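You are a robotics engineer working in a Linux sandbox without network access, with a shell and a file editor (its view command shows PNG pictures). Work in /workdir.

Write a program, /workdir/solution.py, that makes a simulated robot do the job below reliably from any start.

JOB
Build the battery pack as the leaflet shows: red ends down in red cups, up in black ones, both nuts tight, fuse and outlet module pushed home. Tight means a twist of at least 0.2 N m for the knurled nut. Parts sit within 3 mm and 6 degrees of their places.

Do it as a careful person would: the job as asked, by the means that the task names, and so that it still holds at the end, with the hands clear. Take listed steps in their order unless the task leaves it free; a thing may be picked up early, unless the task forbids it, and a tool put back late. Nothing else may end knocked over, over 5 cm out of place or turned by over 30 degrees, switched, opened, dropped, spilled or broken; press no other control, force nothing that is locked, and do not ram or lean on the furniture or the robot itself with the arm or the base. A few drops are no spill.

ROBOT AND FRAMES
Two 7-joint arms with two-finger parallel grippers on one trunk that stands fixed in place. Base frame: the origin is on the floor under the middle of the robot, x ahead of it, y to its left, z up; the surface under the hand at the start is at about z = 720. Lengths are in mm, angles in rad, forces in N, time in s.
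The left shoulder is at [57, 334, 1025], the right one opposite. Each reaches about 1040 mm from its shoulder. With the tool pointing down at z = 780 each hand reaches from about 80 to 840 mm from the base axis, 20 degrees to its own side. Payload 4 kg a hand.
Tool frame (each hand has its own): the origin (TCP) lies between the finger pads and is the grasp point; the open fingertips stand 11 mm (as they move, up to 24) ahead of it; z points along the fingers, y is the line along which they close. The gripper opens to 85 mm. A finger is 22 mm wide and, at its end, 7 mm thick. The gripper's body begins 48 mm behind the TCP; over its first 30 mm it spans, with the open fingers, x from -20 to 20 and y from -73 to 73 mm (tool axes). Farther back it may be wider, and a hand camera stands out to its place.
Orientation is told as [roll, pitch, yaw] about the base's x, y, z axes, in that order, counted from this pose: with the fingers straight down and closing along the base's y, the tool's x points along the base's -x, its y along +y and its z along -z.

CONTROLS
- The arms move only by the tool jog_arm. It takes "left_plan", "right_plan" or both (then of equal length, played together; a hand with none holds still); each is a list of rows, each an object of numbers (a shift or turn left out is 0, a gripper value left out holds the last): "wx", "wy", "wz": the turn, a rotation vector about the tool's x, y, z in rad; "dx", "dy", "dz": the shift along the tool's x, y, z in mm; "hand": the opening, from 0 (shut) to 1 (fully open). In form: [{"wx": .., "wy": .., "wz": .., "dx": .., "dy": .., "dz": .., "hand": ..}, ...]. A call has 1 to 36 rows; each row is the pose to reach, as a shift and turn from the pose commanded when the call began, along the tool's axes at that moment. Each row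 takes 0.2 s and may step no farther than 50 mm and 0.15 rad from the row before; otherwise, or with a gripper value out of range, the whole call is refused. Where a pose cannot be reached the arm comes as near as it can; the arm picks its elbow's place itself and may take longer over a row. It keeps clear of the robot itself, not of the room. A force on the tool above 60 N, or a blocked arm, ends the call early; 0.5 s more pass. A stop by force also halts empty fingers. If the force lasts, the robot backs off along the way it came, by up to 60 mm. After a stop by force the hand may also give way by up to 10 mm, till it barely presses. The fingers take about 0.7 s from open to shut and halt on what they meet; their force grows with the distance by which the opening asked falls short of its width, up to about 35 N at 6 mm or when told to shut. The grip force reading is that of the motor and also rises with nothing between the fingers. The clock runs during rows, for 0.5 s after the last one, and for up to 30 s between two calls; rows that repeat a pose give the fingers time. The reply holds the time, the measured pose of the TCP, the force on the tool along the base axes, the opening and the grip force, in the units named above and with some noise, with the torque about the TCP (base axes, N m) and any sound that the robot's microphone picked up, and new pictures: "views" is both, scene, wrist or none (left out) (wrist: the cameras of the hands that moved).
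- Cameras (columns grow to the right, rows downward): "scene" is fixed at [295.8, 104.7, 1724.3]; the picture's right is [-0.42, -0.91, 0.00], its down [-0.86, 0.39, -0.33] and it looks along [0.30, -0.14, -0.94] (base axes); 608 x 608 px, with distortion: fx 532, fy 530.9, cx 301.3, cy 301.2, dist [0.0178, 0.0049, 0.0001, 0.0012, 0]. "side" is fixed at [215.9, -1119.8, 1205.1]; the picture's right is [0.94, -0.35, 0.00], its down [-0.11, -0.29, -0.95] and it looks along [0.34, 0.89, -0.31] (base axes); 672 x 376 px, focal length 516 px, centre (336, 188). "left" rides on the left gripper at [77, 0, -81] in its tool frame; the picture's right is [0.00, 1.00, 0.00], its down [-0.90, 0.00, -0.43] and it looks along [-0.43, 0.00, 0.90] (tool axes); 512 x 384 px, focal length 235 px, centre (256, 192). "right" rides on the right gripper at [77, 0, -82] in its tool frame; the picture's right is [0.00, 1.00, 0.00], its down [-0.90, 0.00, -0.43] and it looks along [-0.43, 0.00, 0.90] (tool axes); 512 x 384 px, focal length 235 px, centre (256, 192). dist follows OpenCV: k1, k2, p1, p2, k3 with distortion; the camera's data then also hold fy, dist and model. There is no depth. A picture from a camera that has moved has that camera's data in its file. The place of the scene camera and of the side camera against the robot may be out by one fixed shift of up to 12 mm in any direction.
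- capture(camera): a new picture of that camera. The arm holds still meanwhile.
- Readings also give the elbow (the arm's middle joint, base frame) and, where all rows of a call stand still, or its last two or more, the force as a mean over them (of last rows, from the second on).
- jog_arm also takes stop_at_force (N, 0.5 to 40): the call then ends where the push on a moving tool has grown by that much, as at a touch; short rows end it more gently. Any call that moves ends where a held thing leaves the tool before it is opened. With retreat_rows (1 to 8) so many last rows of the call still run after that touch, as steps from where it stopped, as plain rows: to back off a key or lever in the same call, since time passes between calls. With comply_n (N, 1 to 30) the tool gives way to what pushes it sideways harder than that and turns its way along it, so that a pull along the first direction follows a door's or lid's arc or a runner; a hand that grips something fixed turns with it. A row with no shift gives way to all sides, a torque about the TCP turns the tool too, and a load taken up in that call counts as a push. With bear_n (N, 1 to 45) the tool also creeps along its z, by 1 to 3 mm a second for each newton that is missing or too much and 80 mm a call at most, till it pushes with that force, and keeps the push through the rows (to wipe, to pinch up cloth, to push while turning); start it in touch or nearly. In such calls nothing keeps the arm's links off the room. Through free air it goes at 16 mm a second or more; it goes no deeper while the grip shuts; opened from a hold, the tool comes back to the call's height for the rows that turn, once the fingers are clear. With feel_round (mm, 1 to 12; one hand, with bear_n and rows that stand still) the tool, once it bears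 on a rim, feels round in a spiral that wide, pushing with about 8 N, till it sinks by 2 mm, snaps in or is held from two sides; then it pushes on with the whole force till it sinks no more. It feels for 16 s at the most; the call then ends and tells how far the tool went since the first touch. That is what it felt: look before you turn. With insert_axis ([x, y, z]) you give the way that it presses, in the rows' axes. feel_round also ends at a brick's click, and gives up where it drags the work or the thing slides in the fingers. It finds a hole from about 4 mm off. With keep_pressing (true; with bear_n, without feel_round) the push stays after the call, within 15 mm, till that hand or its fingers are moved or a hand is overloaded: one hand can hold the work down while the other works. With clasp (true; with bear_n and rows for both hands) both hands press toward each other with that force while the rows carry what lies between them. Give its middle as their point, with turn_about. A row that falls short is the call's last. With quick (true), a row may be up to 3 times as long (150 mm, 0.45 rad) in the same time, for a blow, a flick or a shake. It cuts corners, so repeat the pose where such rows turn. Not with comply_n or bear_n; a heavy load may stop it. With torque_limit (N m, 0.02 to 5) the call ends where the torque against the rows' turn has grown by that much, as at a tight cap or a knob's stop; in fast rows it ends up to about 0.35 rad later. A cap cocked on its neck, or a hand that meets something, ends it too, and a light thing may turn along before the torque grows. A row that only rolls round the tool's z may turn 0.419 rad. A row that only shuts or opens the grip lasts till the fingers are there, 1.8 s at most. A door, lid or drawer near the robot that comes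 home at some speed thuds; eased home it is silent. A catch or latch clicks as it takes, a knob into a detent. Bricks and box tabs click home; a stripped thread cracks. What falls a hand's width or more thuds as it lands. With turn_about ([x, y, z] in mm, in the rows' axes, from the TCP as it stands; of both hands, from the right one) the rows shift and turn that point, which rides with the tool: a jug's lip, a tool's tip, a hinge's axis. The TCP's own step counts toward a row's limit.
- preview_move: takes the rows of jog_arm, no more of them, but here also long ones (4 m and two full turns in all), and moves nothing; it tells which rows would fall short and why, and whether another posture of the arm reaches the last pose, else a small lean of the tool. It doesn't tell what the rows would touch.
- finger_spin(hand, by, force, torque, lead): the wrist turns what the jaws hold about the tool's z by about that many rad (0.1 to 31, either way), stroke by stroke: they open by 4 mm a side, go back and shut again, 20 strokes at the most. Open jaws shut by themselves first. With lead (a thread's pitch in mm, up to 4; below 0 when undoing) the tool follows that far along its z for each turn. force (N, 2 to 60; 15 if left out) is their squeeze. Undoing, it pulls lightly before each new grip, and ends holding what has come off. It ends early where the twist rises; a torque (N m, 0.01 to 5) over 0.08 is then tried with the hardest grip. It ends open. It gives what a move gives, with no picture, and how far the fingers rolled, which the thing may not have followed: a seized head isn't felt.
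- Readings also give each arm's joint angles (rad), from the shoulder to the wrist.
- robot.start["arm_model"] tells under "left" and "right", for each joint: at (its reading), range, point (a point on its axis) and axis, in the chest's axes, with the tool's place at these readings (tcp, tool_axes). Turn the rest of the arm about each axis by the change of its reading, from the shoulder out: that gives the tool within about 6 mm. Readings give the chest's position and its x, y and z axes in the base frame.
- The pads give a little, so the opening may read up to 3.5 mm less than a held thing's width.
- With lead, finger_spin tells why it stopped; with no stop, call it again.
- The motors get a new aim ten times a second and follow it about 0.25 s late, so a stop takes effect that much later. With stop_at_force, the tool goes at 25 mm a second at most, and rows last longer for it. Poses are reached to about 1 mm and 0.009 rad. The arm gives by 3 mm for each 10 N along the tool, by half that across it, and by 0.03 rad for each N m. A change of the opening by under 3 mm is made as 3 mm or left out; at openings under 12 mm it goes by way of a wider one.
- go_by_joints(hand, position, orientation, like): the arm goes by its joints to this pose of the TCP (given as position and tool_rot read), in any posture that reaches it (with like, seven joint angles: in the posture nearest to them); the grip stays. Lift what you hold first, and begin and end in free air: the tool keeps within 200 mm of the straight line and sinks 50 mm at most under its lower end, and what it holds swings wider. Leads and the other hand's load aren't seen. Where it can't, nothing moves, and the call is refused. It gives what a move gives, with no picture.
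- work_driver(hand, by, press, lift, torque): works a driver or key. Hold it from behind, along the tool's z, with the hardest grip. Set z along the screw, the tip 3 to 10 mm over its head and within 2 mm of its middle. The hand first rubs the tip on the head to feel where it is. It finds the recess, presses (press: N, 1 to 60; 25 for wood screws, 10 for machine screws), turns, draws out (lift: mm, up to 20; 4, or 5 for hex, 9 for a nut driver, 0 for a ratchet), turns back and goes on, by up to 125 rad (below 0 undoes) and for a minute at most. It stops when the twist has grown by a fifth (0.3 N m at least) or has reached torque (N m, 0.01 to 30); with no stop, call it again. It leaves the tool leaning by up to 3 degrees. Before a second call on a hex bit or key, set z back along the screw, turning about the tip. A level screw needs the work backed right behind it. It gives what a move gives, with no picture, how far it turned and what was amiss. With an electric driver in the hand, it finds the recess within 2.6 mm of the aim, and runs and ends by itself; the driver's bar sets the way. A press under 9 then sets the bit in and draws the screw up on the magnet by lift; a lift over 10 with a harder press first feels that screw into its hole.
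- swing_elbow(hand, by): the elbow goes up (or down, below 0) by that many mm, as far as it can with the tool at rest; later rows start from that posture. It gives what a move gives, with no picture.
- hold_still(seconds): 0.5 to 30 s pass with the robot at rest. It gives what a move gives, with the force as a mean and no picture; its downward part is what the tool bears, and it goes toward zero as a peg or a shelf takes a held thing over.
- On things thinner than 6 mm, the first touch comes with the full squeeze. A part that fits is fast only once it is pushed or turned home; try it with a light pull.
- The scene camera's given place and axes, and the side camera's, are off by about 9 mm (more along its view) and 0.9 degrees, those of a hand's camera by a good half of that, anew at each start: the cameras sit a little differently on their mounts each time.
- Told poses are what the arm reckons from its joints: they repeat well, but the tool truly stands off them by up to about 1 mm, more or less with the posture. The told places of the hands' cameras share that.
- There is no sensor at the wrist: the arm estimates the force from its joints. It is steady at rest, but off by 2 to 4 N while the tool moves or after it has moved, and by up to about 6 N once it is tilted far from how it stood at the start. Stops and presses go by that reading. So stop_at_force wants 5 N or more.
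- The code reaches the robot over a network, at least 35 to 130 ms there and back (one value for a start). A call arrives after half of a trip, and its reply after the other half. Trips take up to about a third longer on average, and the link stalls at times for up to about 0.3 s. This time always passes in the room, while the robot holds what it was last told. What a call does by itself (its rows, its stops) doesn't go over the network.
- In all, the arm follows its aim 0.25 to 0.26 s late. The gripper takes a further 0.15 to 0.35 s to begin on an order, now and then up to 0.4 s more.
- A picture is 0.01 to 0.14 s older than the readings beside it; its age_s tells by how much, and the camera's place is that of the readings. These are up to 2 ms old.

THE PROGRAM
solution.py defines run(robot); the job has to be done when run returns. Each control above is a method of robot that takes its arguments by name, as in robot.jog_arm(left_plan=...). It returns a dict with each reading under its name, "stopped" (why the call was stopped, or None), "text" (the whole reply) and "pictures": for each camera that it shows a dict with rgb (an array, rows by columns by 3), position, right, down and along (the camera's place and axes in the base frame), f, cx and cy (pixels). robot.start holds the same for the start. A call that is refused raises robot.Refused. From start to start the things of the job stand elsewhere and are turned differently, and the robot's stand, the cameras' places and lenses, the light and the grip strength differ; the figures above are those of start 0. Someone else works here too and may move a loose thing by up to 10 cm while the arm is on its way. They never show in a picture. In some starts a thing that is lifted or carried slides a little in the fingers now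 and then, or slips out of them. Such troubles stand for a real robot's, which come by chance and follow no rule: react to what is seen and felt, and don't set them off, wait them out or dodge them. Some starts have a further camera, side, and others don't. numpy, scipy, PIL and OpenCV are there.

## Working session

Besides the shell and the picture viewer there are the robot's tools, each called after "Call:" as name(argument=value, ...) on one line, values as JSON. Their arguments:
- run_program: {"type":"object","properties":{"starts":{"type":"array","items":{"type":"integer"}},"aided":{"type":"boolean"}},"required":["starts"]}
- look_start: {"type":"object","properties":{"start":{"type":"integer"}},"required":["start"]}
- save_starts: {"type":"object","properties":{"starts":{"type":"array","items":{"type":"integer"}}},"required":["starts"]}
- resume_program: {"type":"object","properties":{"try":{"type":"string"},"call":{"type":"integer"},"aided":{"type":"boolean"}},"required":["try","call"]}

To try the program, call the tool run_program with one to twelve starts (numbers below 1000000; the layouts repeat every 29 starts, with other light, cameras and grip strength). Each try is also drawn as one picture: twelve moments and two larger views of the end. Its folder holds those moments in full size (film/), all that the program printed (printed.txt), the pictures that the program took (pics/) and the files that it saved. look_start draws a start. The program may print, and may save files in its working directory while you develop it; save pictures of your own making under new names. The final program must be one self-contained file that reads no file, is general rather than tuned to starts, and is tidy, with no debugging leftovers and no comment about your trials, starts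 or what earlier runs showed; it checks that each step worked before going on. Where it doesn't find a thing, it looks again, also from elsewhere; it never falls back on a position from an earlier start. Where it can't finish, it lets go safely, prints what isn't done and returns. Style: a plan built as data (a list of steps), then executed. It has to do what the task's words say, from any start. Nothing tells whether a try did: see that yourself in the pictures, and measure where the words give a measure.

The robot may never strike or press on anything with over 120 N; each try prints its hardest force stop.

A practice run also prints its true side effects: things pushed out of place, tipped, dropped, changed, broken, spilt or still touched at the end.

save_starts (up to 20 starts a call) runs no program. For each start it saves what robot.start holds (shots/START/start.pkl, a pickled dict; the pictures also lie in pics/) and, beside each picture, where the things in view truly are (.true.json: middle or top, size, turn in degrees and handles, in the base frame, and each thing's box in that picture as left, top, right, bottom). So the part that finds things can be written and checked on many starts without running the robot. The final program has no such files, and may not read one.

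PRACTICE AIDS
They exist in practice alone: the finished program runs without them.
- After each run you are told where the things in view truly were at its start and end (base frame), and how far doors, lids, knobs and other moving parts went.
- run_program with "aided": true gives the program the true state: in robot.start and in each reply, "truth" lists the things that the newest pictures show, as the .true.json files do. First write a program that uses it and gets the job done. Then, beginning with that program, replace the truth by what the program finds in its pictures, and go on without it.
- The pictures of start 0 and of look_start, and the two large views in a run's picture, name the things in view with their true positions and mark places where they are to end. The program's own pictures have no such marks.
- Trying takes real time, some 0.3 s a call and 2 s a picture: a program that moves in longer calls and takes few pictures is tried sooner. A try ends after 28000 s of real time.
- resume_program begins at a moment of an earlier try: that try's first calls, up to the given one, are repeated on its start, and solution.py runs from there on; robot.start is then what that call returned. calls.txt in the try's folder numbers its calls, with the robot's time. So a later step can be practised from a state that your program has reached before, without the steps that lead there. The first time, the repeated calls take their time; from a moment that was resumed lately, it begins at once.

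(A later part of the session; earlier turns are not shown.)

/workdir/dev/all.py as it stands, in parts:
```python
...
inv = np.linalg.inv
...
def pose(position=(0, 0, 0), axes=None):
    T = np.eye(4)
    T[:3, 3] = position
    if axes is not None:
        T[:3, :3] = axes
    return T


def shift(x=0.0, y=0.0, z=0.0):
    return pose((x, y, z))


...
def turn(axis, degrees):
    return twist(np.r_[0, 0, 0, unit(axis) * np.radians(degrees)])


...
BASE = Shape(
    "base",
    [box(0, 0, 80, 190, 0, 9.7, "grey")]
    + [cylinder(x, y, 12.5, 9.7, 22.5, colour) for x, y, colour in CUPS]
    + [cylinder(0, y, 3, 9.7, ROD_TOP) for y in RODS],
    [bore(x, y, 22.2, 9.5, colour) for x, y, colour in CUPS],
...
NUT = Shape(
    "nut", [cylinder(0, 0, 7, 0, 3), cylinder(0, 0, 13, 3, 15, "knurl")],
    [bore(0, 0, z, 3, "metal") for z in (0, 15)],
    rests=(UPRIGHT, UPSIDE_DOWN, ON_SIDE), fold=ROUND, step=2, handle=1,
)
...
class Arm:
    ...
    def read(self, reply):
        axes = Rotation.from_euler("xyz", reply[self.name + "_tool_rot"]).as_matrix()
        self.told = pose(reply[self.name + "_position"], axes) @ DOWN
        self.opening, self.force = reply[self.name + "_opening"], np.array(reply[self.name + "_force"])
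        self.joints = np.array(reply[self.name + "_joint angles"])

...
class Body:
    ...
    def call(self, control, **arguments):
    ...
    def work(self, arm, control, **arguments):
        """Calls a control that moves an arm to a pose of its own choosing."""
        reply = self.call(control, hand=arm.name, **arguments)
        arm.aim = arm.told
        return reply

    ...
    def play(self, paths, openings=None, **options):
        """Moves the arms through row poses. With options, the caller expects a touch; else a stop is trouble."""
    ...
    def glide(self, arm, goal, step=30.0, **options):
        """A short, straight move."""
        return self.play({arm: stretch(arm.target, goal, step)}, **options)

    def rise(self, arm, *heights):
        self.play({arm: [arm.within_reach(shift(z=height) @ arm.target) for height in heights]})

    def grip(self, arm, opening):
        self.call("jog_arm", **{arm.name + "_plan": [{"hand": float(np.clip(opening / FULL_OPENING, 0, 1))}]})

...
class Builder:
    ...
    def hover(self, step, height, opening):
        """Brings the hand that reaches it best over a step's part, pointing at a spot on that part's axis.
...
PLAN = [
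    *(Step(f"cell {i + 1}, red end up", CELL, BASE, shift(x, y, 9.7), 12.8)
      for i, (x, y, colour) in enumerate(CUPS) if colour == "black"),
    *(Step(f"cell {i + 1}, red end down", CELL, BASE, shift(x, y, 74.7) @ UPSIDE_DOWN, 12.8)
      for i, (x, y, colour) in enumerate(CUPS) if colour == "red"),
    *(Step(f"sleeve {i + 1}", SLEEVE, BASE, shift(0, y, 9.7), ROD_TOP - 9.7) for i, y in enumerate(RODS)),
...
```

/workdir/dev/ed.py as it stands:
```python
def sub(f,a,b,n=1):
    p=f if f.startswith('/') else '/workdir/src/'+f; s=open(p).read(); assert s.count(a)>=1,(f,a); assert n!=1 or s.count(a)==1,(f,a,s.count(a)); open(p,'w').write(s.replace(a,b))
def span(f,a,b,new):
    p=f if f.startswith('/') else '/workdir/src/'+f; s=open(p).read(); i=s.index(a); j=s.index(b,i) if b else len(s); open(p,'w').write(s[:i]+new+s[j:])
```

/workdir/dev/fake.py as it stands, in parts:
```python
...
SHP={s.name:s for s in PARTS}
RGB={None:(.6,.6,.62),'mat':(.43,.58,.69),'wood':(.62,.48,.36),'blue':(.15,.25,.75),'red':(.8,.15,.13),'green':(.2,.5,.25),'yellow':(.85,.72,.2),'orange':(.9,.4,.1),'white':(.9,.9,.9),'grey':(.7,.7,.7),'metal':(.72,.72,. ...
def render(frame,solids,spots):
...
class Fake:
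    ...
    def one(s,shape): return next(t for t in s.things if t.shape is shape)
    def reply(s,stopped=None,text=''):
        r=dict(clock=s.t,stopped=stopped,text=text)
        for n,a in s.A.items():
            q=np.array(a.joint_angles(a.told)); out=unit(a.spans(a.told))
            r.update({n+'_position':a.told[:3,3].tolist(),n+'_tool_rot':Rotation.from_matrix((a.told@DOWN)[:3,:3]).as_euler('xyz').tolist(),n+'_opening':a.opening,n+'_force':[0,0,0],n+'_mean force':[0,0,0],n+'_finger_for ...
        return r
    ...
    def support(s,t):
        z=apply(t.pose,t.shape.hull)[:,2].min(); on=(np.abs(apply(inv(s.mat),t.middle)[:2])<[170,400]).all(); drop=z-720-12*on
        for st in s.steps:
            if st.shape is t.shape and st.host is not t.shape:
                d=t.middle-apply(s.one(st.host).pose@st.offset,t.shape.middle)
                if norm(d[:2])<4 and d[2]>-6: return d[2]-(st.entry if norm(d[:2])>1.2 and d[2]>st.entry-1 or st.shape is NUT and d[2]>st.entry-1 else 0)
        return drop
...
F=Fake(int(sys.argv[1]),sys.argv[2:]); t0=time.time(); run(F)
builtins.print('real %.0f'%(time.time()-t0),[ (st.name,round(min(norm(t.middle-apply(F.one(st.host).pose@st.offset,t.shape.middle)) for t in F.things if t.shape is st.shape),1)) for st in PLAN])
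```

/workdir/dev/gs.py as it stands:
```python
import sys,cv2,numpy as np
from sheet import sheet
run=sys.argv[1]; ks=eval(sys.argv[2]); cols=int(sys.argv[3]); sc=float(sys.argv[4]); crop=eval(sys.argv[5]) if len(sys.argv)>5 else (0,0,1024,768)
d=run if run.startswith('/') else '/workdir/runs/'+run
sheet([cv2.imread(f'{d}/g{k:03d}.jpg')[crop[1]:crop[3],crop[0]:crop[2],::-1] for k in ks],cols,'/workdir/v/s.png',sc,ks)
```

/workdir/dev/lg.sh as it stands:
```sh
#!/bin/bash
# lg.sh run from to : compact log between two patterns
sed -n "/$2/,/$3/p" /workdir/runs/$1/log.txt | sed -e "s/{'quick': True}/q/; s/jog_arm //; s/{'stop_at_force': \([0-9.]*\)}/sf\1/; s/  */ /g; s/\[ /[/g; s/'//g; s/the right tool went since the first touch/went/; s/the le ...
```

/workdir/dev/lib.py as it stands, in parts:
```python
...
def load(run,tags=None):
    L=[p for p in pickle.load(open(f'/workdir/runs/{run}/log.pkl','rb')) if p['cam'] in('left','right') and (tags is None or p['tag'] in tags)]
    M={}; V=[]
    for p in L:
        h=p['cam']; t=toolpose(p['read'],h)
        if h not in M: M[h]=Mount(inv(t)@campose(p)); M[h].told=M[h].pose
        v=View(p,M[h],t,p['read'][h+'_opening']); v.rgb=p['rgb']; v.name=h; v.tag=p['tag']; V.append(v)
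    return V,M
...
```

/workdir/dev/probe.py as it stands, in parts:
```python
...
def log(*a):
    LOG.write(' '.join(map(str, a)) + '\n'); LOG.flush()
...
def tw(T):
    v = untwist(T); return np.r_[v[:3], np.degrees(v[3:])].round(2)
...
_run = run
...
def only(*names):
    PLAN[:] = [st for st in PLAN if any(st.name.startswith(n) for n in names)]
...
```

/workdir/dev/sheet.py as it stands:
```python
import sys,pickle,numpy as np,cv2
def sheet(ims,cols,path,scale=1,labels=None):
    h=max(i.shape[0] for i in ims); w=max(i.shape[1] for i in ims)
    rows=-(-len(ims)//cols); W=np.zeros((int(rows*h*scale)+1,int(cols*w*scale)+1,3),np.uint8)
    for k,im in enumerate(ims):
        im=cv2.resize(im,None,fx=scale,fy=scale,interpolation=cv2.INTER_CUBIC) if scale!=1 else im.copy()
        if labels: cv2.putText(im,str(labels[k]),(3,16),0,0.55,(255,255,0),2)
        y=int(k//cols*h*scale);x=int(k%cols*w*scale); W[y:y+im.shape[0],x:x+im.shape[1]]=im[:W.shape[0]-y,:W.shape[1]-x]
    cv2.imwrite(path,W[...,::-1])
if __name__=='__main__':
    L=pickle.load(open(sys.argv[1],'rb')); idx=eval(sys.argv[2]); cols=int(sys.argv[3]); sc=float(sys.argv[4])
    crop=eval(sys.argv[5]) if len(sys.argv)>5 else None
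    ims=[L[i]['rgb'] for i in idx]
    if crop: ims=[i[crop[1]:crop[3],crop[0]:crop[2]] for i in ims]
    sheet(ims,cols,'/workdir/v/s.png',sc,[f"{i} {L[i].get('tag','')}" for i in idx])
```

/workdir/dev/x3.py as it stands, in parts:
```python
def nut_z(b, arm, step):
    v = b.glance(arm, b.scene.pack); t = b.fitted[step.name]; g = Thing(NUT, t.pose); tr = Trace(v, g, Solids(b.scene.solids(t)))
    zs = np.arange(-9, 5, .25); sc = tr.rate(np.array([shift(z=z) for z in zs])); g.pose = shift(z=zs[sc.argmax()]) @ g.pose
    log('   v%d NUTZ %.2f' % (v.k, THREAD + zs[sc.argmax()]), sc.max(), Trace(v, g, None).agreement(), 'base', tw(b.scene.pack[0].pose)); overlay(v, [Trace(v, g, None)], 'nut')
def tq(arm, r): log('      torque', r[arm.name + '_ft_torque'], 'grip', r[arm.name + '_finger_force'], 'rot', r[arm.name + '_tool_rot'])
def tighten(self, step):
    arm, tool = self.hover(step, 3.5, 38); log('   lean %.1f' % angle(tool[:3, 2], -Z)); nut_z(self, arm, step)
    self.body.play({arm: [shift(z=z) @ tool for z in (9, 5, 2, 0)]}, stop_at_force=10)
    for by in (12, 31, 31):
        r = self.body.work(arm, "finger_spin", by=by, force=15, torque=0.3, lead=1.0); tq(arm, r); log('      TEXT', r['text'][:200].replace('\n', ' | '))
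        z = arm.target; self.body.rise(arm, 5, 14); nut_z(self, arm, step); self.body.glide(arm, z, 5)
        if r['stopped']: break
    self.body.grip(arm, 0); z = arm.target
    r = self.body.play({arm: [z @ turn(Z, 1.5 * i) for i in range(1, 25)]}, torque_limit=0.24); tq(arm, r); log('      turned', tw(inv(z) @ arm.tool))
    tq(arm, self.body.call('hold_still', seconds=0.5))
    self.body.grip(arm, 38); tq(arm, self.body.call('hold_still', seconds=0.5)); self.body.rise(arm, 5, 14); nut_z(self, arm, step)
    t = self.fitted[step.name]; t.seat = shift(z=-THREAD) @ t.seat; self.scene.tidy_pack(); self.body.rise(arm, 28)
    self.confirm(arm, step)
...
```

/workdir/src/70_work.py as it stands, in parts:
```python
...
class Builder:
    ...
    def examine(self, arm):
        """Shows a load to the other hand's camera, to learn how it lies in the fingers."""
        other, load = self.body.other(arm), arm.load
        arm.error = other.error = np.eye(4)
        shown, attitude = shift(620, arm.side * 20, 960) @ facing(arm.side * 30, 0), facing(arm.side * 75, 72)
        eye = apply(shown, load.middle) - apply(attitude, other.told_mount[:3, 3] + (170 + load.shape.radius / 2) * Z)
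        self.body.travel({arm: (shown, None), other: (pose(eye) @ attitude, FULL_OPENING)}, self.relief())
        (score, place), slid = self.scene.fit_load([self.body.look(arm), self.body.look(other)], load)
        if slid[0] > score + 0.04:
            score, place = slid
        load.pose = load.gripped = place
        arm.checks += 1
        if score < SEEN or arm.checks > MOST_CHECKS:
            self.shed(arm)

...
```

```bash
cd /workdir && sed -i "s/'white':(.9,.9,.9),/'white':(.9,.9,.9),'ivory':(.9,.9,.88),/" dev/fake.py && sed -i "s/round(min(norm(t.middle-apply(F.one(st.host).pose@st.offset,t.shape.middle)) for t in F.things if t.shape is st.shape),1))/round(float(min(norm(t.middle-apply(F.one(st.host).pose@st.offset,t.shape.middle)) for t in F.things if t.shape is st.shape)),1))[1]/" dev/fake.py && python dev/fake.py 0 slide3 slide14 2>&1 | tail -12 | cut -c1-400; grep "EXAM\|far" /tmp/fake0/log.txt
```

```text
red link: the red link is not seen in its place
red link: no red link was found
red link: no red link was found
red link: no red link was found
red link: no red link was found
red link: no red link was found
red link: no red link was found
red link: no red link was found
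red link: no red link was found
Not done: red link; black link; blue link; board; nut 1; nut 2; fuse; outlet module
END t465 calls 644
real 334 [0.1, 0.1, 0.0, 0.2, 0.0, 0.1, 0.1, 0.1, 0.2, 0.1, 0.2, 109.9, 262.1, 297.9, 275.7, 222.8, 185.1, 145.9, 134.4]
   v22 load cell merit 0.14 off [ 0.11 -0.85  0.01  0.23] far 0.79 [ 2.2  -0.09  2.96  6.02]
   v23 EXAM cell merit 0.18 off [ 0.26 -0.68  0.15  0.54] far 0.90 [ 1.89 -0.01  3.37  5.82]
   v65 load sleeve merit 0.62 off [0.03 0.06 0.01 0.01] far 0.95 [2.07 0.08 3.25 3.79]
   v66 EXAM sleeve merit 0.51 off [0.2  0.05 0.02 0.67] far 0.93 [1.67 0.14 3.73 5.83]
```

```bash
cd /workdir && sed -n '/STEP red link/,$p' /tmp/fake0/log.txt | grep -v "^   #" | head -24 | cut -c1-250; cd dev; k=$(grep "bears red" /tmp/fake0/log.txt | head -1 | awk '{print substr($1,2)}'); python gs.py /tmp/fake0 "(22,23,24,$k-1,$k)" 3 0.5
```

```text
STEP red link t219 call 235
 MOVE fetch right cost 3.0 [ 768.9 -205.3  755.6] z [ 0.    0.28 -0.96] y [ 1. -0.  0.] 56.0 0.1s
   v75 follow red link merit 0.95 moved [-0.06  0.38  0.  ] 0.06 err [-0.04  0.    0.04]
 MOVE seat right cost 0.4 [719.4  -3.9 830.3] z [ 0.    0.28 -0.96] y [ 1. -0.  0.] None 0.0s
   v76 load red link merit 0.94 off [-0.2  -0.02 -0.16 -0.39] 
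   v76 follow base merit 0.77 moved [0.03 0.09 0.  ] 0.00 err [-0.01 -0.    0.02]
   v77 load red link merit 0.93 off [-0.18 -0.01 -0.16 -0.37] 
   v77 follow base merit 0.73 moved [-0.02 -0.06  0.  ] 0.01 err [ 0.1   0.   -0.15]
   miss 0.19 [ 0.05  0.17 17.21  0.03  0.   -0.01]
   sink h -5.6 drift [0. 0.]
   v78 follow base merit 0.54 moved [-0.06 -0.13  0.  ] 0.01 err [ 0.03  0.   -0.05]
   v78 bears red link False share 0.99 [0.09 0.  ] [719.   1. 812.]
!! red link: the red link is not seen in its place
STOCK missing ['red link'] boar[ 669 -299  752] blue[ 749 -327  737] fuse[ 812 -252  740]/90 blac[ 602 -222  737] nut[549 -70 740] nut[ 562 -143  740] outl[ 558 -391  747]
!! red link: no red link was found
STOCK missing ['red link'] boar[ 669 -299  752] blue[ 749 -327  737] fuse[ 812 -252  740]/90 blac[ 602 -222  737] nut[549 -70 740] nut[ 562 -143  740] outl[ 558 -391  747]
!! red link: no red link was found
STOCK missing ['red link'] boar[ 669 -299  752] blue[ 749 -327  737] fuse[ 812 -252  740]/90 blac[ 602 -222  737] nut[549 -70 740] nut[ 562 -143  740] outl[ 558 -391  747]
!! red link: no red link was found
STOCK missing ['red link'] boar[ 669 -299  752] blue[ 749 -327  737] fuse[ 812 -252  740]/90 blac[ 602 -222  737] nut[549 -70 740] nut[ 562 -143  740] outl[ 558 -391  747]
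!! red link: no red link was found
STOCK missing ['red link'] boar[ 669 -299  752] blue[ 749 -327  737] fuse[ 812 -252  740]/90 blac[ 602 -222  737] nut[549 -70 740] nut[ 562 -143  740] outl[ 558 -391  747]
!! red link: no red link was found
STOCK missing ['red link'] boar[ 669 -299  752] blue[ 749 -327  737] fuse[ 812 -252  740]/90 blac[ 602 -222  737] nut[549 -70 740] nut[ 562 -143  740] outl[ 558 -391  747]
```

View /workdir/v/s.png

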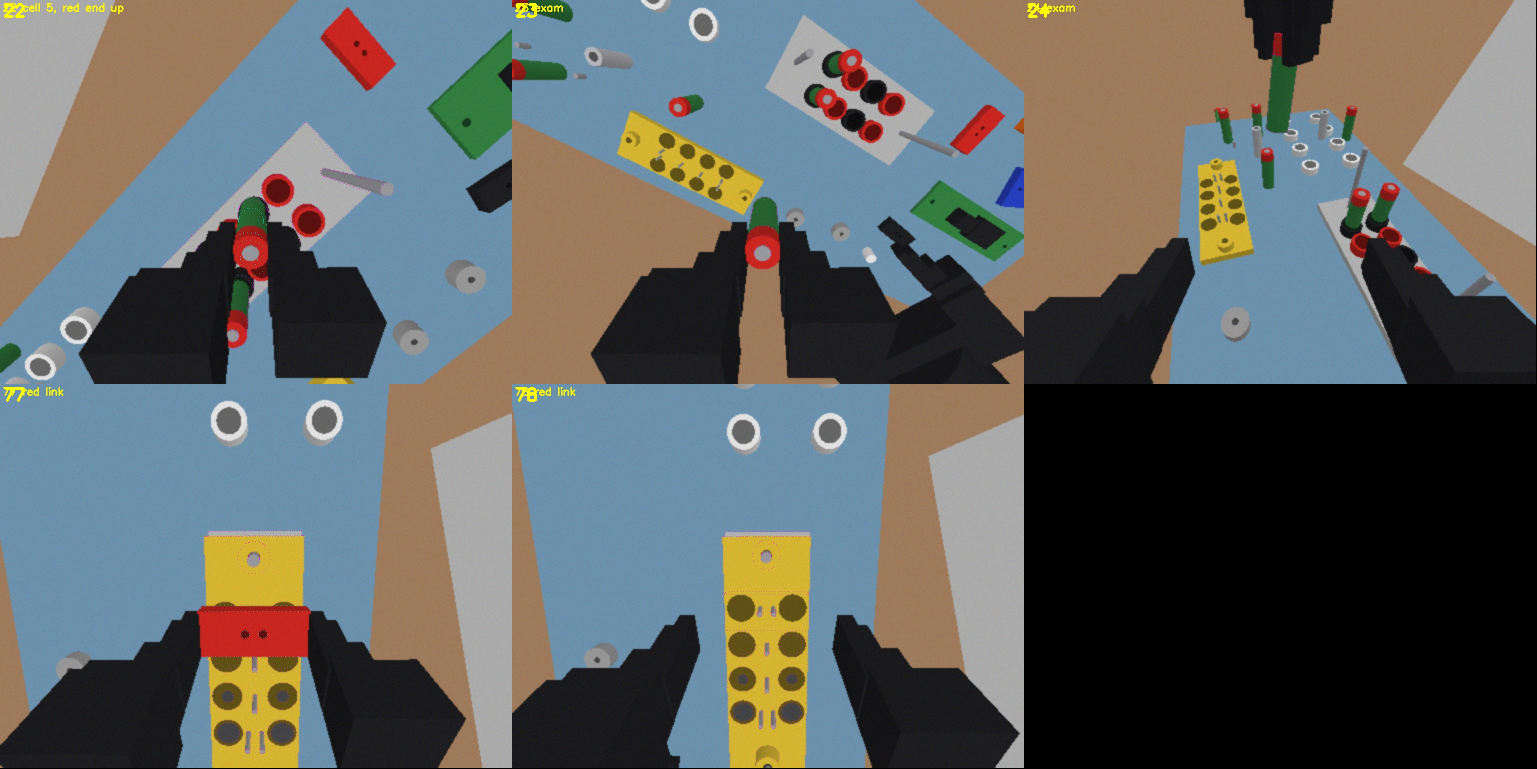

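```bash
cd /workdir && python - <<'E'
import sys; sys.path.insert(0,'dev')
from ed import *
sub('/workdir/dev/fake.py',"    def reply(s,","    def host(s,st): return s.one(BASE).pose@{'base':np.eye(4),'holder':shift(z=64.7),'board':shift(z=84.7)}[st.host.name]\n    def reply(s,")
sub('/workdir/dev/fake.py',"s.one(st.host).pose@st.offset","s.host(st)@st.offset")
sub('/workdir/dev/fake.py',"F.one(st.host).pose@st.offset","F.host(st)@st.offset")
sub('70_work.py',"other.told_mount[:3, 3] + (170 + load.shape.radius / 2) * Z)","other.told_mount[:3, 3] + (170 + load.shape.radius / 2) * (Z - X / 8))")
E
python dev/build.py x3.py 010_start0 468; grep -n "STEP fuse" runs/010_start0/log.txt
```

```text
575:STEP fuse t570 call 468
```

Call:
resume_program(try="010_start0", call=468)

```text
start 0: the program ran to its end; ended at 1122 s after 150 calls; force stops 0; side effects: none; picture: runs/011_start0/film.png
truly, at the start (base frame, mm): lithium cell middle [638.0, 276.0, 764.0], turned 136.0 degrees; lithium cell middle [821.0, 348.0, 764.0], turned -117.0 degrees; lithium cell middle [576.0, 271.0, 764.0], turned -151.0 degrees; lithium cell middle [624.0, 120.0, 764.0], turned -120.0 degrees; lithium cell middle [499.0, 244.0, 764.0], turned 104.0 degrees; lithium cell middle [566.0, 393.0, 729.0], turned -179.0 degrees; lithium cell middle [806.0, 218.0, 764.0], turned -4.0 degrees; lithium cell middle [799.0, 10.0, 764.0], turned 70.0 degrees; spacer sleeve middle [625.0, 207.0, 760.0], turned -143.0 degrees; spacer sleeve middle [760.0, 234.0, 760.0], turned -135.0 degrees; cell holder middle [550.0, 90.0, 750.0], turned -90.0 degrees; red link middle [770.0, -200.0, 737.0], turned -90.0 degrees; blue link middle [750.0, -327.0, 737.0], turned 114.0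 degrees; black link middle [603.0, -222.0, 737.0], turned 171.0 degrees; protection board middle [670.0, -300.0, 752.0], turned -90.0 degrees; knurled nut middle [550.0, -70.0, 739.0], turned -90.0 degrees
truly, at the end (base frame, mm): lithium cell middle [702.0, -53.0, 773.0], turned 109.0 degrees; lithium cell middle [738.0, -54.0, 773.0], turned -159.0 degrees; lithium cell middle [738.0, -27.0, 773.0], turned -140.0 degrees; lithium cell middle [738.0, 0.0, 773.0], turned -135.0 degrees; lithium cell middle [702.0, 0.0, 773.0], turned 148.0 degrees; lithium cell middle [702.0, -26.0, 773.0], turned 32.0 degrees; lithium cell middle [701.0, -80.0, 773.0], turned -57.0 degrees; lithium cell middle [738.0, -81.0, 773.0], turned 9.0 degrees; spacer sleeve middle [720.0, 38.0, 769.0], turned 171.0 degrees; spacer sleeve middle [720.0, -117.0, 769.0], turned -147.0 degrees; cell holder middle [720.0, -40.0, 806.0], turned -90.0 degrees; red link middle [721.0, 0.0, 811.0], turned -91.0 degrees; blue link middle [720.0, -40.0, 811.0], turned -90.0 degrees; black link middle [720.0, -81.0, 811.0], turned -90.0 degrees; protection board middle [720.0, -40.0, 828.0], turned -90.0 degrees; knurled nut middle [720.0, 38.0, 829.0], turned -86.0 degrees
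END t1122 calls 618
```

```bash
cd /workdir; cat > dev/f.sh <<'E'
#!/bin/bash
# drop routine lines
grep -v "follow base\|  *miss\| q [LR]\| r3 .*o[0-9.]*$" | sed 's/ e\[[^]]*\]\/[0-9.]*//; s/finger_spin {hand: [a-z]*, /spin {/'
E
chmod +x dev/f.sh; dev/lg.sh 011_start0 "STEP" "END" 260 | dev/f.sh
```

```text
STEP nut 1 t0 call 468
 MOVE fetch left cost 2.4 [549.3 -68.5 759.9] z [0.03 -0.06 -1. ] y [-0.87 -0.5 0. ] 26.0 0.7s
 v1 follow nut merit 0.58 moved [0.3 -1.01 0. ] 0.55 err [-0.01 -0.01 -0.1 ]
 #472 t576.5 sf10 L [549. -69.4 759.7] r4 F[-0.2 1. 1.1] o46.3
 #473 t578.8 L [548.9 -69.5 759.8] r1 F[-0.1 1.1 0.6] o26.0
 v2 EXAM nut merit 0.69 off [-0.06 -0.02 -0.08 -0.43] far 0.71 [-0.07 0. -0.16 -1.85]
 MOVE seat left cost 1.3 [718.7 39.9 855.3] z [0.06 -0.04 -1. ] y [-0.5 -0.86 0. ] None 0.0s
 v4 load nut merit 0.49 off [0.12 0.09 0.08 0.18] far 0.53 [-0.44 0.06 0.79 1.67]
 v5 load nut merit 0.49 off [0.19 0.13 0.1 0.13] 
 #483 t590.0 sf7.0 L [718.8 38.4 855.1] r9 F[0. 1.6 0.8] o26.0
 > touch
 sink h 0.9 drift [0.1 -0. ]
 #484 t591.4 L [718.8 38.4 855.1] r1 F[-0.1 1.4 0.4] o40.0
 v6 bears nut True share 1.00 [0.72 0.66] [720. 38. 835.]
 lean 1.1
 v8 NUTZ 6.75 0.4421982853678992 [0.45 0.25] base [720.24 -40.68 732. -0. -0. 0.15]
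 #492 t598.3 sf10 L [719.5 37.2 853. ] r4 F[0.6 0.8 1.1] o40.0
 #493 t657.8 spin {by: 12, force: 15, torque: 0.3, lead: 1.0} L [720.6 38.1 850.5] F[-0.3 0.9 1.5] o38.8
 > {fingers rolled: 12.008, strokes: 6} 
 torque [-0.1, 0.15, -0.01] grip 0.0 rot [-0.002, 0.03, 2.648]
 TEXT clock: 657.8 | left_position: [720.6, 38.1, 850.5] | left_tool_rot: [-0.002, 0.03, 2.648] | left_force: [-0.3, 0.9, 1.5] | left_mean force: [-0.35, 0.8, 1.51] | left_ft_torque: [-0.1, 0.15, -0.01] | left_opening:
 #494 t658.7 L [720.1 38. 864.1] r2 F[0.5 0.8 0.6] o38.8
 v9 NUTZ 5.00 0.5959092404922699 [0.51 0.53] base [720.33 -40.43 732. -0. -0. -0.19]
 #497 t723.6 spin {by: 31, force: 15, torque: 0.3, lead: 1.0} L [719.5 38.1 848.4] F[-1. 0.2 0.2] o38.8
 > {fingers rolled: 15.184, strokes: 6} 
 torque [-0.06, 0.01, -0.04] grip 0.0 rot [-0.026, -0.031, 0.036]
 TEXT clock: 723.6 | left_position: [719.5, 38.1, 848.4] | left_tool_rot: [-0.026, -0.031, 0.036] | left_force: [-1.0, 0.2, 0.2] | left_mean force: [-0.65, 0.66, 0.18] | left_ft_torque: [-0.06, 0.01, -0.04] | left_open
 #498 t724.7 L [719.6 38.4 862.4] r2 F[0.9 0.9 0.3] o38.8
 v10 NUTZ 2.25 0.6905712520495368 [0.51 0.56] base [720.72 -40.22 732. -0. -0. -0.18]
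 #501 t791.9 spin {by: 31, force: 15, torque: 0.3, lead: 1.0} L [720. 39.2 846.8] F[0.1 0.8 0.9] o39.2
 > the twist at the wrist rose to the torque asked for {fingers rolled: 10.996, strokes: 6} 
 torque [-0.11, 0.34, 0.07] grip 0.0 rot [0.006, 0.047, 2.421]
 TEXT clock: 791.9 | left_position: [720.0, 39.2, 846.8] | left_tool_rot: [0.006, 0.047, 2.421] | left_force: [0.1, 0.8, 0.9] | left_mean force: [-0.01, 0.7, 0.65] | left_ft_torque: [-0.11, 0.34, 0.07] | left_opening: 
 #502 t792.8 L [720.4 39.1 859.9] r2 F[1.1 1.2 1.1] o39.2
 v11 NUTZ 0.50 0.47206764413124286 [0.48 0.39] base [720.79 -40. 732. -0. -0. -0.08]
 #505 t795.7 L [719.7 39.4 846.6] r1 F[0.3 0.1 0.4] o25.2
 #506 t796.6 {torque_limit: 0.24} L [719.7 39.3 846.6] r24 F[0.3 1.8 2.6] o25.2
 > stopped in row 2 (left hand): the torque grew by the amount asked {} 
 torque [-0.29, 0.28, -0.16] grip 34.9 rot [0.005, 0.047, 2.409]
 turned [-0.03 0.21 -0.49 -0. 0.03 0.69]
 #507 t797.6 hold_still {seconds: 0.5}
 torque [-0.47, 0.35, 0.03] grip 34.9 rot [0.005, 0.047, 2.412]
 #508 t798.8 L [719.7 39.4 846.6] r1 F[0.5 1.7 1.8] o38.4
 #509 t799.8 hold_still {seconds: 0.5}
 torque [-0.3, 0.31, 0.08] grip 0.0 rot [0.005, 0.047, 2.414]
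 #510 t800.8 L [719.6 39.1 860.7] r2 F[0. 1. 1.] o38.4
 v12 NUTZ 0.75 0.49464828215724155 [0.53 0.39] base [720.41 -40.1 732. -0. -0. -0.01]
 #512 t802.0 L [719.7 39.3 888.2] r1 F[0.1 -0.2 0.8] o38.4
 v13 bears nut True share 1.00 [0.6 0.46] [720. 38. 830.]
STEP nut 2 t802 call 513
 MOVE fetch right cost 0.2 [562.7 -142.5 756.9] z [0. 0. -1.] y [0.27 -0.96 0. ] 26.0 0.2s
 v14 follow nut merit 0.65 moved [-0.17 -0. 0. ] 0.09 err [0. 0. -0.01]
 #517 t808.3 sf10 R [561.9 -143. 755.7] r5 F[0. -0.9 1.2] o46.1
 #518 t809.6 R [561.9 -143. 755.9] r1 F[-0.2 -1. 1.2] o25.6
 MOVE seat right cost 0.1 [719.6 -118.1 851.4] z [0. 0. -1.] y [0.26 -0.97 0. ] None 0.0s
 v15 load nut merit 0.82 off [-0.57 0.17 -0.19 0.01] 
 v16 load nut merit 0.90 off [-0.56 0.18 -0.19 -0. ] 
 v17 load nut merit 0.87 off [-0.56 0.16 -0.2 -0.04] 
 v18 load nut merit 0.87 off [-0.54 0.15 -0.19 -0. ] 
 #528 t820.8 sf7.0 R [719. -116.4 849.9] r10 F[-0.5 0.9 1.9] o25.6
 > touch
 sink h 0.1 drift [-0.9 0.2]
 #529 t822.0 R [719. -116.4 849.9] r1 F[-0.2 0.9 1.5] o40.5
 v19 bears nut True share 1.00 [0.8 0.93] [720. -116. 835.]
 lean 0.0
 v21 NUTZ 6.00 1.1432396748594476 [0.73 0.9 ] base [719.86 -38.25 732. -0. -0. -0.37]
 #537 t828.8 sf10 R [719.2 -117. 852.7] r4 F[-1.1 -0.4 0.8] o37.2
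 #538 t878.5 spin {by: 12, force: 15, torque: 0.3, lead: 1.0} R [719.2 -117. 851.6] F[-0.3 0.4 -0.8] o38.4
 > {fingers rolled: 12.008, strokes: 5} 
 torque [0.04, -0.06, -0.1] grip 0.0 rot [0.016, -0.005, 1.086]
 TEXT clock: 878.5 | left_position: [451.0, 469.0, 979.8] | left_tool_rot: [0.002, 0.002, 2.789] | left_force: [1.3, 1.2, -0.3] | left_mean force: [1.15, 1.27, -0.23] | left_ft_torque: [-0.18, 0.45, 0.03] | left_openin
 #539 t880.2 R [718.9 -117. 865.2] r2 F[-0.9 1.2 -1.3] o38.8
 v22 NUTZ 2.75 0.6053875280400026 [0.76 0.42] base [718.65 -38.54 732. -0. -0. 0.11]
 #542 t953.9 spin {by: 31, force: 15, torque: 0.3, lead: 1.0} R [719.3 -116.7 850.7] F[0.7 -0.5 0.1] o38.4
 > {fingers rolled: 16.232, strokes: 6} 
 torque [0.18, 0.22, -0.04] grip 0.0 rot [0.003, -0.015, 0.55]
 TEXT clock: 953.9 | left_position: [451.0, 469.0, 979.8] | left_tool_rot: [0.002, 0.002, 2.789] | left_force: [-0.5, 0.2, 0.3] | left_mean force: [-0.46, 0.39, 0.42] | left_ft_torque: [-0.12, 0.03, -0.16] | left_openi
 #543 t954.8 R [719.4 -116.5 865.7] r2 F[-0.7 -0.1 -1.8] o38.4
 v23 NUTZ 1.00 0.6617939915676235 [0.63 0.55] base [718.93 -38.29 732. -0. -0. -0.15]
 #545 t956.6 R [719.5 -116.3 849.1] r4 F[-1.2 -0.1 0.8] o38.4
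 #546 t1020.1 spin {by: 31, force: 15, torque: 0.3, lead: 1.0} R [718. -117. 846.7] F[0. -0.2 0.1] o38.4
 > the twist at the wrist rose to the torque asked for {fingers rolled: 9.652, strokes: 6} 
 torque [0.25, 0.02, -0.12] grip 0.1 rot [-0.01, 0.005, -3.067]
 TEXT clock: 1020.1 | left_position: [451.0, 469.0, 979.8] | left_tool_rot: [0.002, 0.002, 2.789] | left_force: [1.1, 0.5, 0.5] | left_mean force: [1.07, 0.36, 0.47] | left_ft_torque: [-0.12, 0.37, 0.05] | left_opening
 #547 t1021.0 R [718.5 -116.7 860.9] r2 F[-0.4 0.4 -1.5] o38.4
 v24 NUTZ 0.50 1.0761567498562605 [0.67 0.88] base [719.28 -38.39 732. -0. -0. -0.31]
 #550 t1023.8 R [717.7 -117.1 846.3] r1 F[-0.2 -0.3 1.1] o25.2
 #551 t1024.9 {torque_limit: 0.24} R [717.6 -117. 846.2] r24 F[-1.1 0. 0.8] o25.2
 > stopped in row 3 (right hand): the torque grew by the amount asked {} 
 torque [0.11, -0.18, -0.18] grip 34.7 rot [-0.007, 0.005, -3.096]
 turned [-0.24 -0.21 0. -0.19 0.04 1.66]
 #552 t1026.0 hold_still {seconds: 0.5}
 torque [0.0, -0.26, -0.09] grip 34.5 rot [-0.005, 0.005, -3.093]
 #553 t1027.1 R [717.6 -117. 846.2] r1 F[-0.9 -0.4 1. ] o38.4
 #554 t1028.1 hold_still {seconds: 0.5}
 torque [0.2, -0.16, -0.13] grip 0.1 rot [-0.005, 0.005, -3.093]
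 #555 t1029.1 R [718. -117. 860.7] r2 F[0.6 0. -1.6] o38.4
 v25 NUTZ 0.75 1.0346542608921054 [0.61 0.86] base [719.24 -38.76 732. -0. -0. -0.3 ]
 #557 t1030.2 R [717.6 -117.1 887.7] r1 F[0.5 -0.1 0. ] o38.4
 v26 bears nut True share 1.00 [0.73 0.91] [719. -117. 829.]
STEP fuse t1030 call 558
 MOVE fetch right cost 5.0 [785.1 -253.2 758.6] z [0.71 0.01 -0.71] y [0.02 -1. -0. ] 21.2 0.4s
 v27 follow fuse merit 0.49 moved [0.32 1.38 0. ] 1.61 err [0.02 -0. 0.01]
 #562 t1038.1 sf10 R [785.2 -252.3 757.6] r5 F[1.8 1.2 0.1] o41.2
 #563 t1039.4 R [785.2 -252.3 758.5] r1 F[1.2 0.4 -0.5] o22.0
 v28 EXAM fuse merit 0.52 off [0.09 -0.14 -0.1 0.29] far 0.56 [0.61 -0.24 -1.36 1.05]
 MOVE seat right cost 0.9 [701.4 -11.6 866.2] z [0.72 -0. -0.69] y [0.01 1. 0. ] None 0.0s
 v30 load fuse merit 0.61 off [0.2 0.16 0.06 -0.03] far 0.66 [-5.9 0.1 10.38 8.89]
 v31 load fuse merit 0.57 off [0.21 0.11 0.07 0.02] far 0.72 [-4.53 0.05 8.26 9.16]
 #574 t1053.3 sf7.0 R [700.4 -10.7 881.6] r13 F[0.3 1.8 1.2] o22.0
 > touch
 sink h 16.9 drift [-1. 0.6]
 #575 t1057.0 {bear_n: 8, feel_round: 3, insert_axis: [0.72, -0.0, 0.69]} R [698.3 -10.7 871.9] r1 F[3.3 2.1 2.6] o22.0
 > stopped in row 1 (right hand): it sank and bears again, or is held from two sides {went: [-2.3, 0.2, -10.1]} 
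 #576 t1058.4 sf7.0 R [698.3 -10.7 871.9] r7 F[2.9 2.3 2.3] o22.0
 > touch
 sink h 7.3 drift [0. 0.]
 #577 t1061.7 sf22.0 R [699.7 -10.8 864.5] r13 F[3.3 2.3 2.9] o22.0
 > stopped in row 13 (right hand): the force on the tool changed by as much as was asked {heard: snap} 
 sink h -0.1 drift [1.4 -0.1]
 #578 t1062.9 R [697.3 -10.3 863.5] r1 F[1.1 1.3 1.3] o34.9
 v32 bears fuse True share 0.83 [0.56 0.85] [720. -11. 840.]
 #585 t1072.7 sf7.0 R [716.7 -12.9 879.4] r10 F[-0.9 -0.4 1.5] o0.0
 > touch
 sink h 1.6 drift [-0.3 -0.4]
 #586 t1075.8 sf30.0 R [716.5 -12.7 879.1] r13 F[-7.6 -4.7 28.8] o0.0
 #587 t1076.8 R [716.4 -12.9 879.3] r1 F[0.1 -1.2 2.3] o0.0
 sink h 1.3 drift [-0.3 -0. ]
 v34 bears fuse True share 0.89 [0.79 0.79] [719. -12. 839.]
STEP outlet module t1078 call 589
 MOVE fetch right cost 1.0 [557.3 -392. 767.2] z [0.06 0.04 -1. ] y [0.53 -0.85 0. ] 29.5 0.3s
 v35 follow outlet merit 0.85 moved [0.82 1.82 0. ] 0.10 err [0.03 0.01 -0.1 ]
 #593 t1085.2 sf10 R [558.5 -389.5 765.8] r5 F[-1. -1.2 1.6] o49.1
 #594 t1086.8 R [558.4 -389.6 766. ] r1 F[-1.2 -1.5 2.2] o30.0
 v36 EXAM outlet merit 0.54 off [-0.41 -0.08 -0.15 0.27] far 0.62 [-0.16 -0.08 -0.87 3.01]
 MOVE seat right cost 0.7 [718.7 -56.3 858.3] z [-0. 0.02 -1. ] y [1. -0.01 -0. ] None 0.0s
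 v38 load outlet merit 0.65 off [0.02 0.01 -0.02 0.08] 
 v39 load outlet merit 0.63 off [0.07 0.03 0. 0.12] far 0.67 [0.35 0.02 -0.42 1.36]
 #604 t1099.8 sf7.0 R [719.5 -54. 864.5] r10 F[-0.1 0.4 0.1] o30.0
 > touch
 sink h 7.9 drift [0.1 1.9]
 #605 t1103.0 sf22.0 R [719.7 -54.3 859.9] r13 F[-3.3 -0.2 2.1] o30.0
 > stopped in row 13 (right hand): the force on the tool changed by as much as was asked {heard: snap} 
 sink h 3.3 drift [0.2 -0.3]
 #606 t1104.1 R [720.8 -55.6 859. ] r1 F[-1.2 0.9 0.3] o43.5
 v40 bears outlet True share 1.00 [0.79 0.64] [720. -56. 840.]
 #613 t1113.0 sf7.0 R [718.7 -56.9 879.1] r10 F[-0.8 -0.2 1.4] o0.0
 > touch
 sink h 2.0 drift [-0.5 0.3]
 #614 t1116.4 sf30.0 R [718.6 -57.4 878.7] r13 F[-0.5 -1.2 3.3] o0.0
 > touch
 sink h 1.6 drift [-0.1 -0.5]
 v42 bears outlet True share 0.87 [0.8 0.77] [719. -56. 840.]
END t1122 calls 618
```

```bash
cd /workdir/dev; python gs.py 011_start0 "(3,29,37)" 3 1.3 "(330,90,700,400)"; cp ../v/s.png ../v/a.png; python gs.py 011_start0 "(29,8,12)" 3 0.5;  python - <<'E'
import cv2,numpy as np
a,b=cv2.imread('/workdir/v/a.png'),cv2.imread('/workdir/v/s.png'); w=min(a.shape[1],b.shape[1]); cv2.imwrite('/workdir/v/s.png',np.vstack([a[:,:w],b[:,:w]]))
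E
```

```text
(no output)
```

View /workdir/v/s.png

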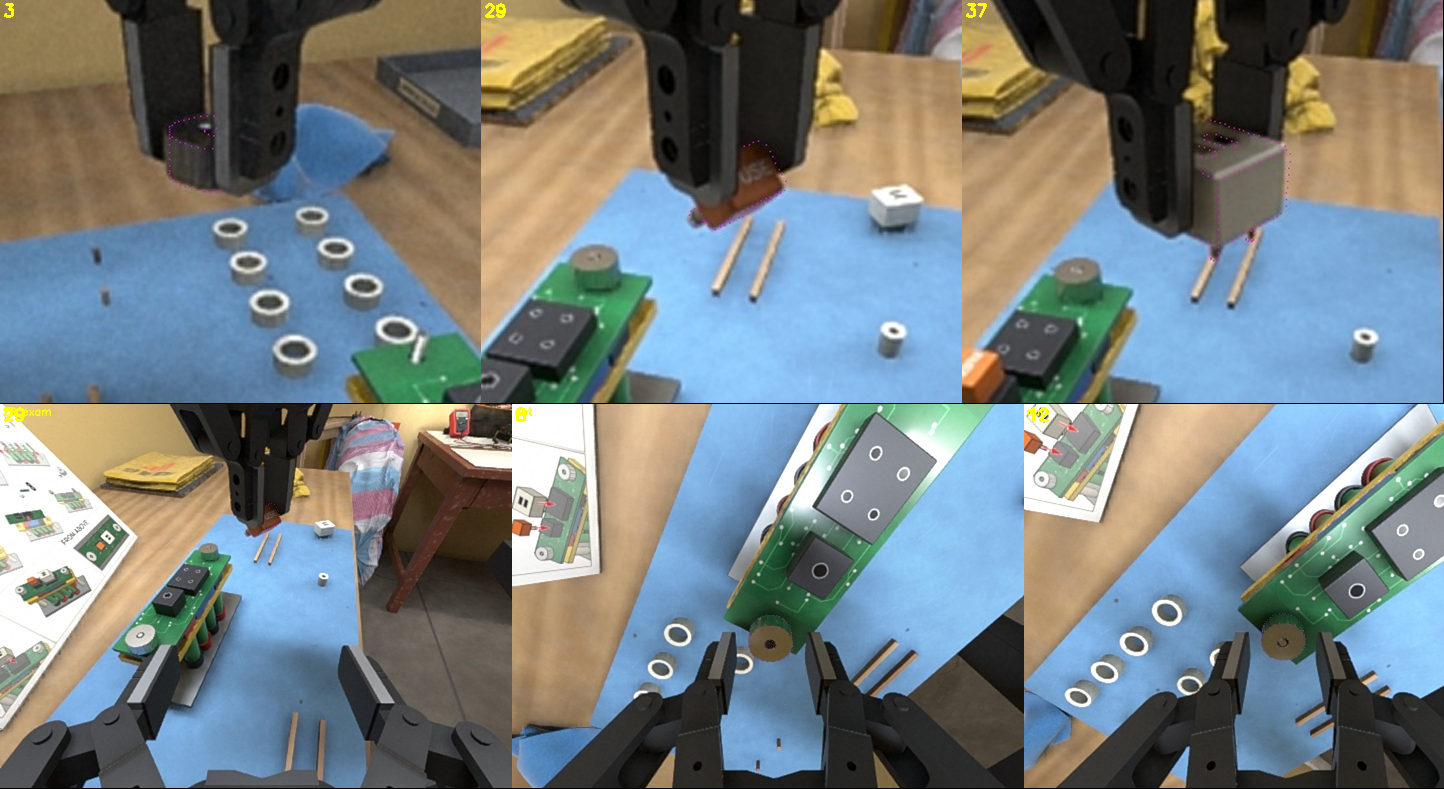

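```bash
cd /workdir && python - <<'E'
s=open('dev/x3.py').read()
s=s[:s.index('def tighten')]+'''
def trial(self, arm, sense, limits, shut=True):
    for lim in limits:
        if shut: self.body.grip(arm, 0)
        t0 = self.body.call('hold_still', seconds=0.5)[arm.name + '_ft_torque'][2]; z = arm.target
        r = self.body.play({arm: [z @ turn(Z, sense * 0.6 * i) for i in range(1, 21)]}, torque_limit=lim)
        log('   TRIAL sense %d lim %.2f turned %.1f tq %.2f -> %.2f' % (sense, lim, tw(inv(z) @ arm.tool)[5], t0, r[arm.name + '_ft_torque'][2]), bool(r['stopped']), r.get('heard'))
        if shut: self.body.grip(arm, 38)
        if not r['stopped']: break
def tighten(self, step):
    arm, tool = self.hover(step, 3.5, 38); nut_z(self, arm, step)
    for sense in (1, -1, 1): trial(self, arm, sense, (0.03, 0.06, 0.1, 0.15, 0.2), False)
    self.body.play({arm: [shift(z=z) @ tool for z in (9, 5, 2, 0)]}, stop_at_force=10)
    trial(self, arm, 1, (0.05, 0.1, 0.15, 0.2))
    def spin(torque):
        for _ in range(5):
            r = self.body.work(arm, "finger_spin", by=31, force=15, torque=torque, lead=1.0)
            if r['stopped']: break
        z = arm.target; self.body.rise(arm, 5, 14); log('   SPUN', torque); nut_z(self, arm, step); self.body.glide(arm, z, 5)
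    for torque in (0.3, 0.4):
        spin(torque); trial(self, arm, -1, (0.1, 0.15, 0.2, 0.25, 0.3, 0.35, 0.4, 0.5))
    for torque in (0.5, 0.7, 1.0, 1.5): spin(torque)
    trial(self, arm, -1, (0.2, 0.3, 0.4, 0.5, 0.7))
    self.body.rise(arm, 8, 28)
def experiment(s, robot):
    only('nut 1')
    PLAN[:] = [st._replace(secure=tighten) if st.shape is NUT else st for st in PLAN]
    _run(robot)
'''
open('dev/x4.py','w').write(s)
E
python dev/build.py x4.py 010_start0 468
```

```text
(no output)
```

Call:
resume_program(try="010_start0", call=468)

```text
start 0: the program ran to its end; ended at 1709 s after 536 calls; force stops 0; side effects: none; picture: runs/012_start0/film.png
truly, at the start (base frame, mm): lithium cell middle [638.0, 276.0, 764.0], turned 136.0 degrees; lithium cell middle [821.0, 348.0, 764.0], turned -117.0 degrees; lithium cell middle [576.0, 271.0, 764.0], turned -151.0 degrees; lithium cell middle [624.0, 120.0, 764.0], turned -120.0 degrees; lithium cell middle [499.0, 244.0, 764.0], turned 104.0 degrees; lithium cell middle [566.0, 393.0, 729.0], turned -179.0 degrees; lithium cell middle [806.0, 218.0, 764.0], turned -4.0 degrees; lithium cell middle [799.0, 10.0, 764.0], turned 70.0 degrees; spacer sleeve middle [625.0, 207.0, 760.0], turned -143.0 degrees; spacer sleeve middle [760.0, 234.0, 760.0], turned -135.0 degrees; cell holder middle [550.0, 90.0, 750.0], turned -90.0 degrees; red link middle [770.0, -200.0, 737.0], turned -90.0 degrees; blue link middle [750.0, -327.0, 737.0], turned 114.0 degrees; black link middle [603.0, -222.0, 737.0], turned 171.0 degrees; protection board middle [670.0, -300.0, 752.0], turned -90.0 degrees; knurled nut middle [550.0, -70.0, 739.0], turned -90.0 degrees
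truly, at the end (base frame, mm): lithium cell middle [666.0, -53.0, 773.0], turned 84.0 degrees; lithium cell middle [689.0, -4.0, 773.0], turned 124.0 degrees; lithium cell middle [678.0, -29.0, 773.0], turned 8.0 degrees; lithium cell middle [655.0, -78.0, 773.0], turned -81.0 degrees; spacer sleeve middle [722.0, 22.0, 769.0], turned 146.0 degrees; spacer sleeve middle [655.0, -119.0, 769.0], turned -173.0 degrees; cell holder middle [688.0, -49.0, 806.0], turned -116.0 degrees; red link middle [706.0, -13.0, 811.0], turned -116.0 degrees; blue link middle [688.0, -49.0, 811.0], turned -115.0 degrees; black link middle [670.0, -85.0, 811.0], turned -116.0 degrees; protection board middle [689.0, -48.0, 828.0], turned -116.0 degrees; knurled nut middle [722.0, 22.0, 829.0], turned -156.0 degrees; knurled nut middle [563.0, -143.0, 739.0], turned -68.0 degrees; pack fuse middle [813.0, -253.0, 740.0], turned -87.0 degrees; outlet module middle [559.0, -392.0, 747.0], turned 32.0 degrees; blue cloth middle [823.0, 469.0, 741.0], its own corners [[896.0, 557.0, 721.0], [788.0, 536.0, 721.0], [766.0, 378.0, 721.0], [941.0, 474.0, 735.0]], 22% lying open
nut 1: jog_arm was refused: row 1 steps farther than a row can; nothing moved
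nut 1: jog_arm was refused: row 1 steps farther than a row can; nothing moved
nut 1: jog_arm was refused: row 1 steps farther than a row can; nothing moved
nut 1: jog_arm was refused: row 1 steps farther than a row can; nothing moved
nut 1: the base is not where it was
nut 1: jog_arm was refused: row 1 steps farther than a row can; nothing moved
nut 1: jog_arm was refused: row 1 steps farther than a row can; nothing moved
nut 1: jog_arm was refused: row 1 steps farther than a row can; nothing moved
nut 1: jog_arm was refused: row 1 steps farther than a row can; nothing moved
Not done: nut 1
END t1709 calls 1004
```

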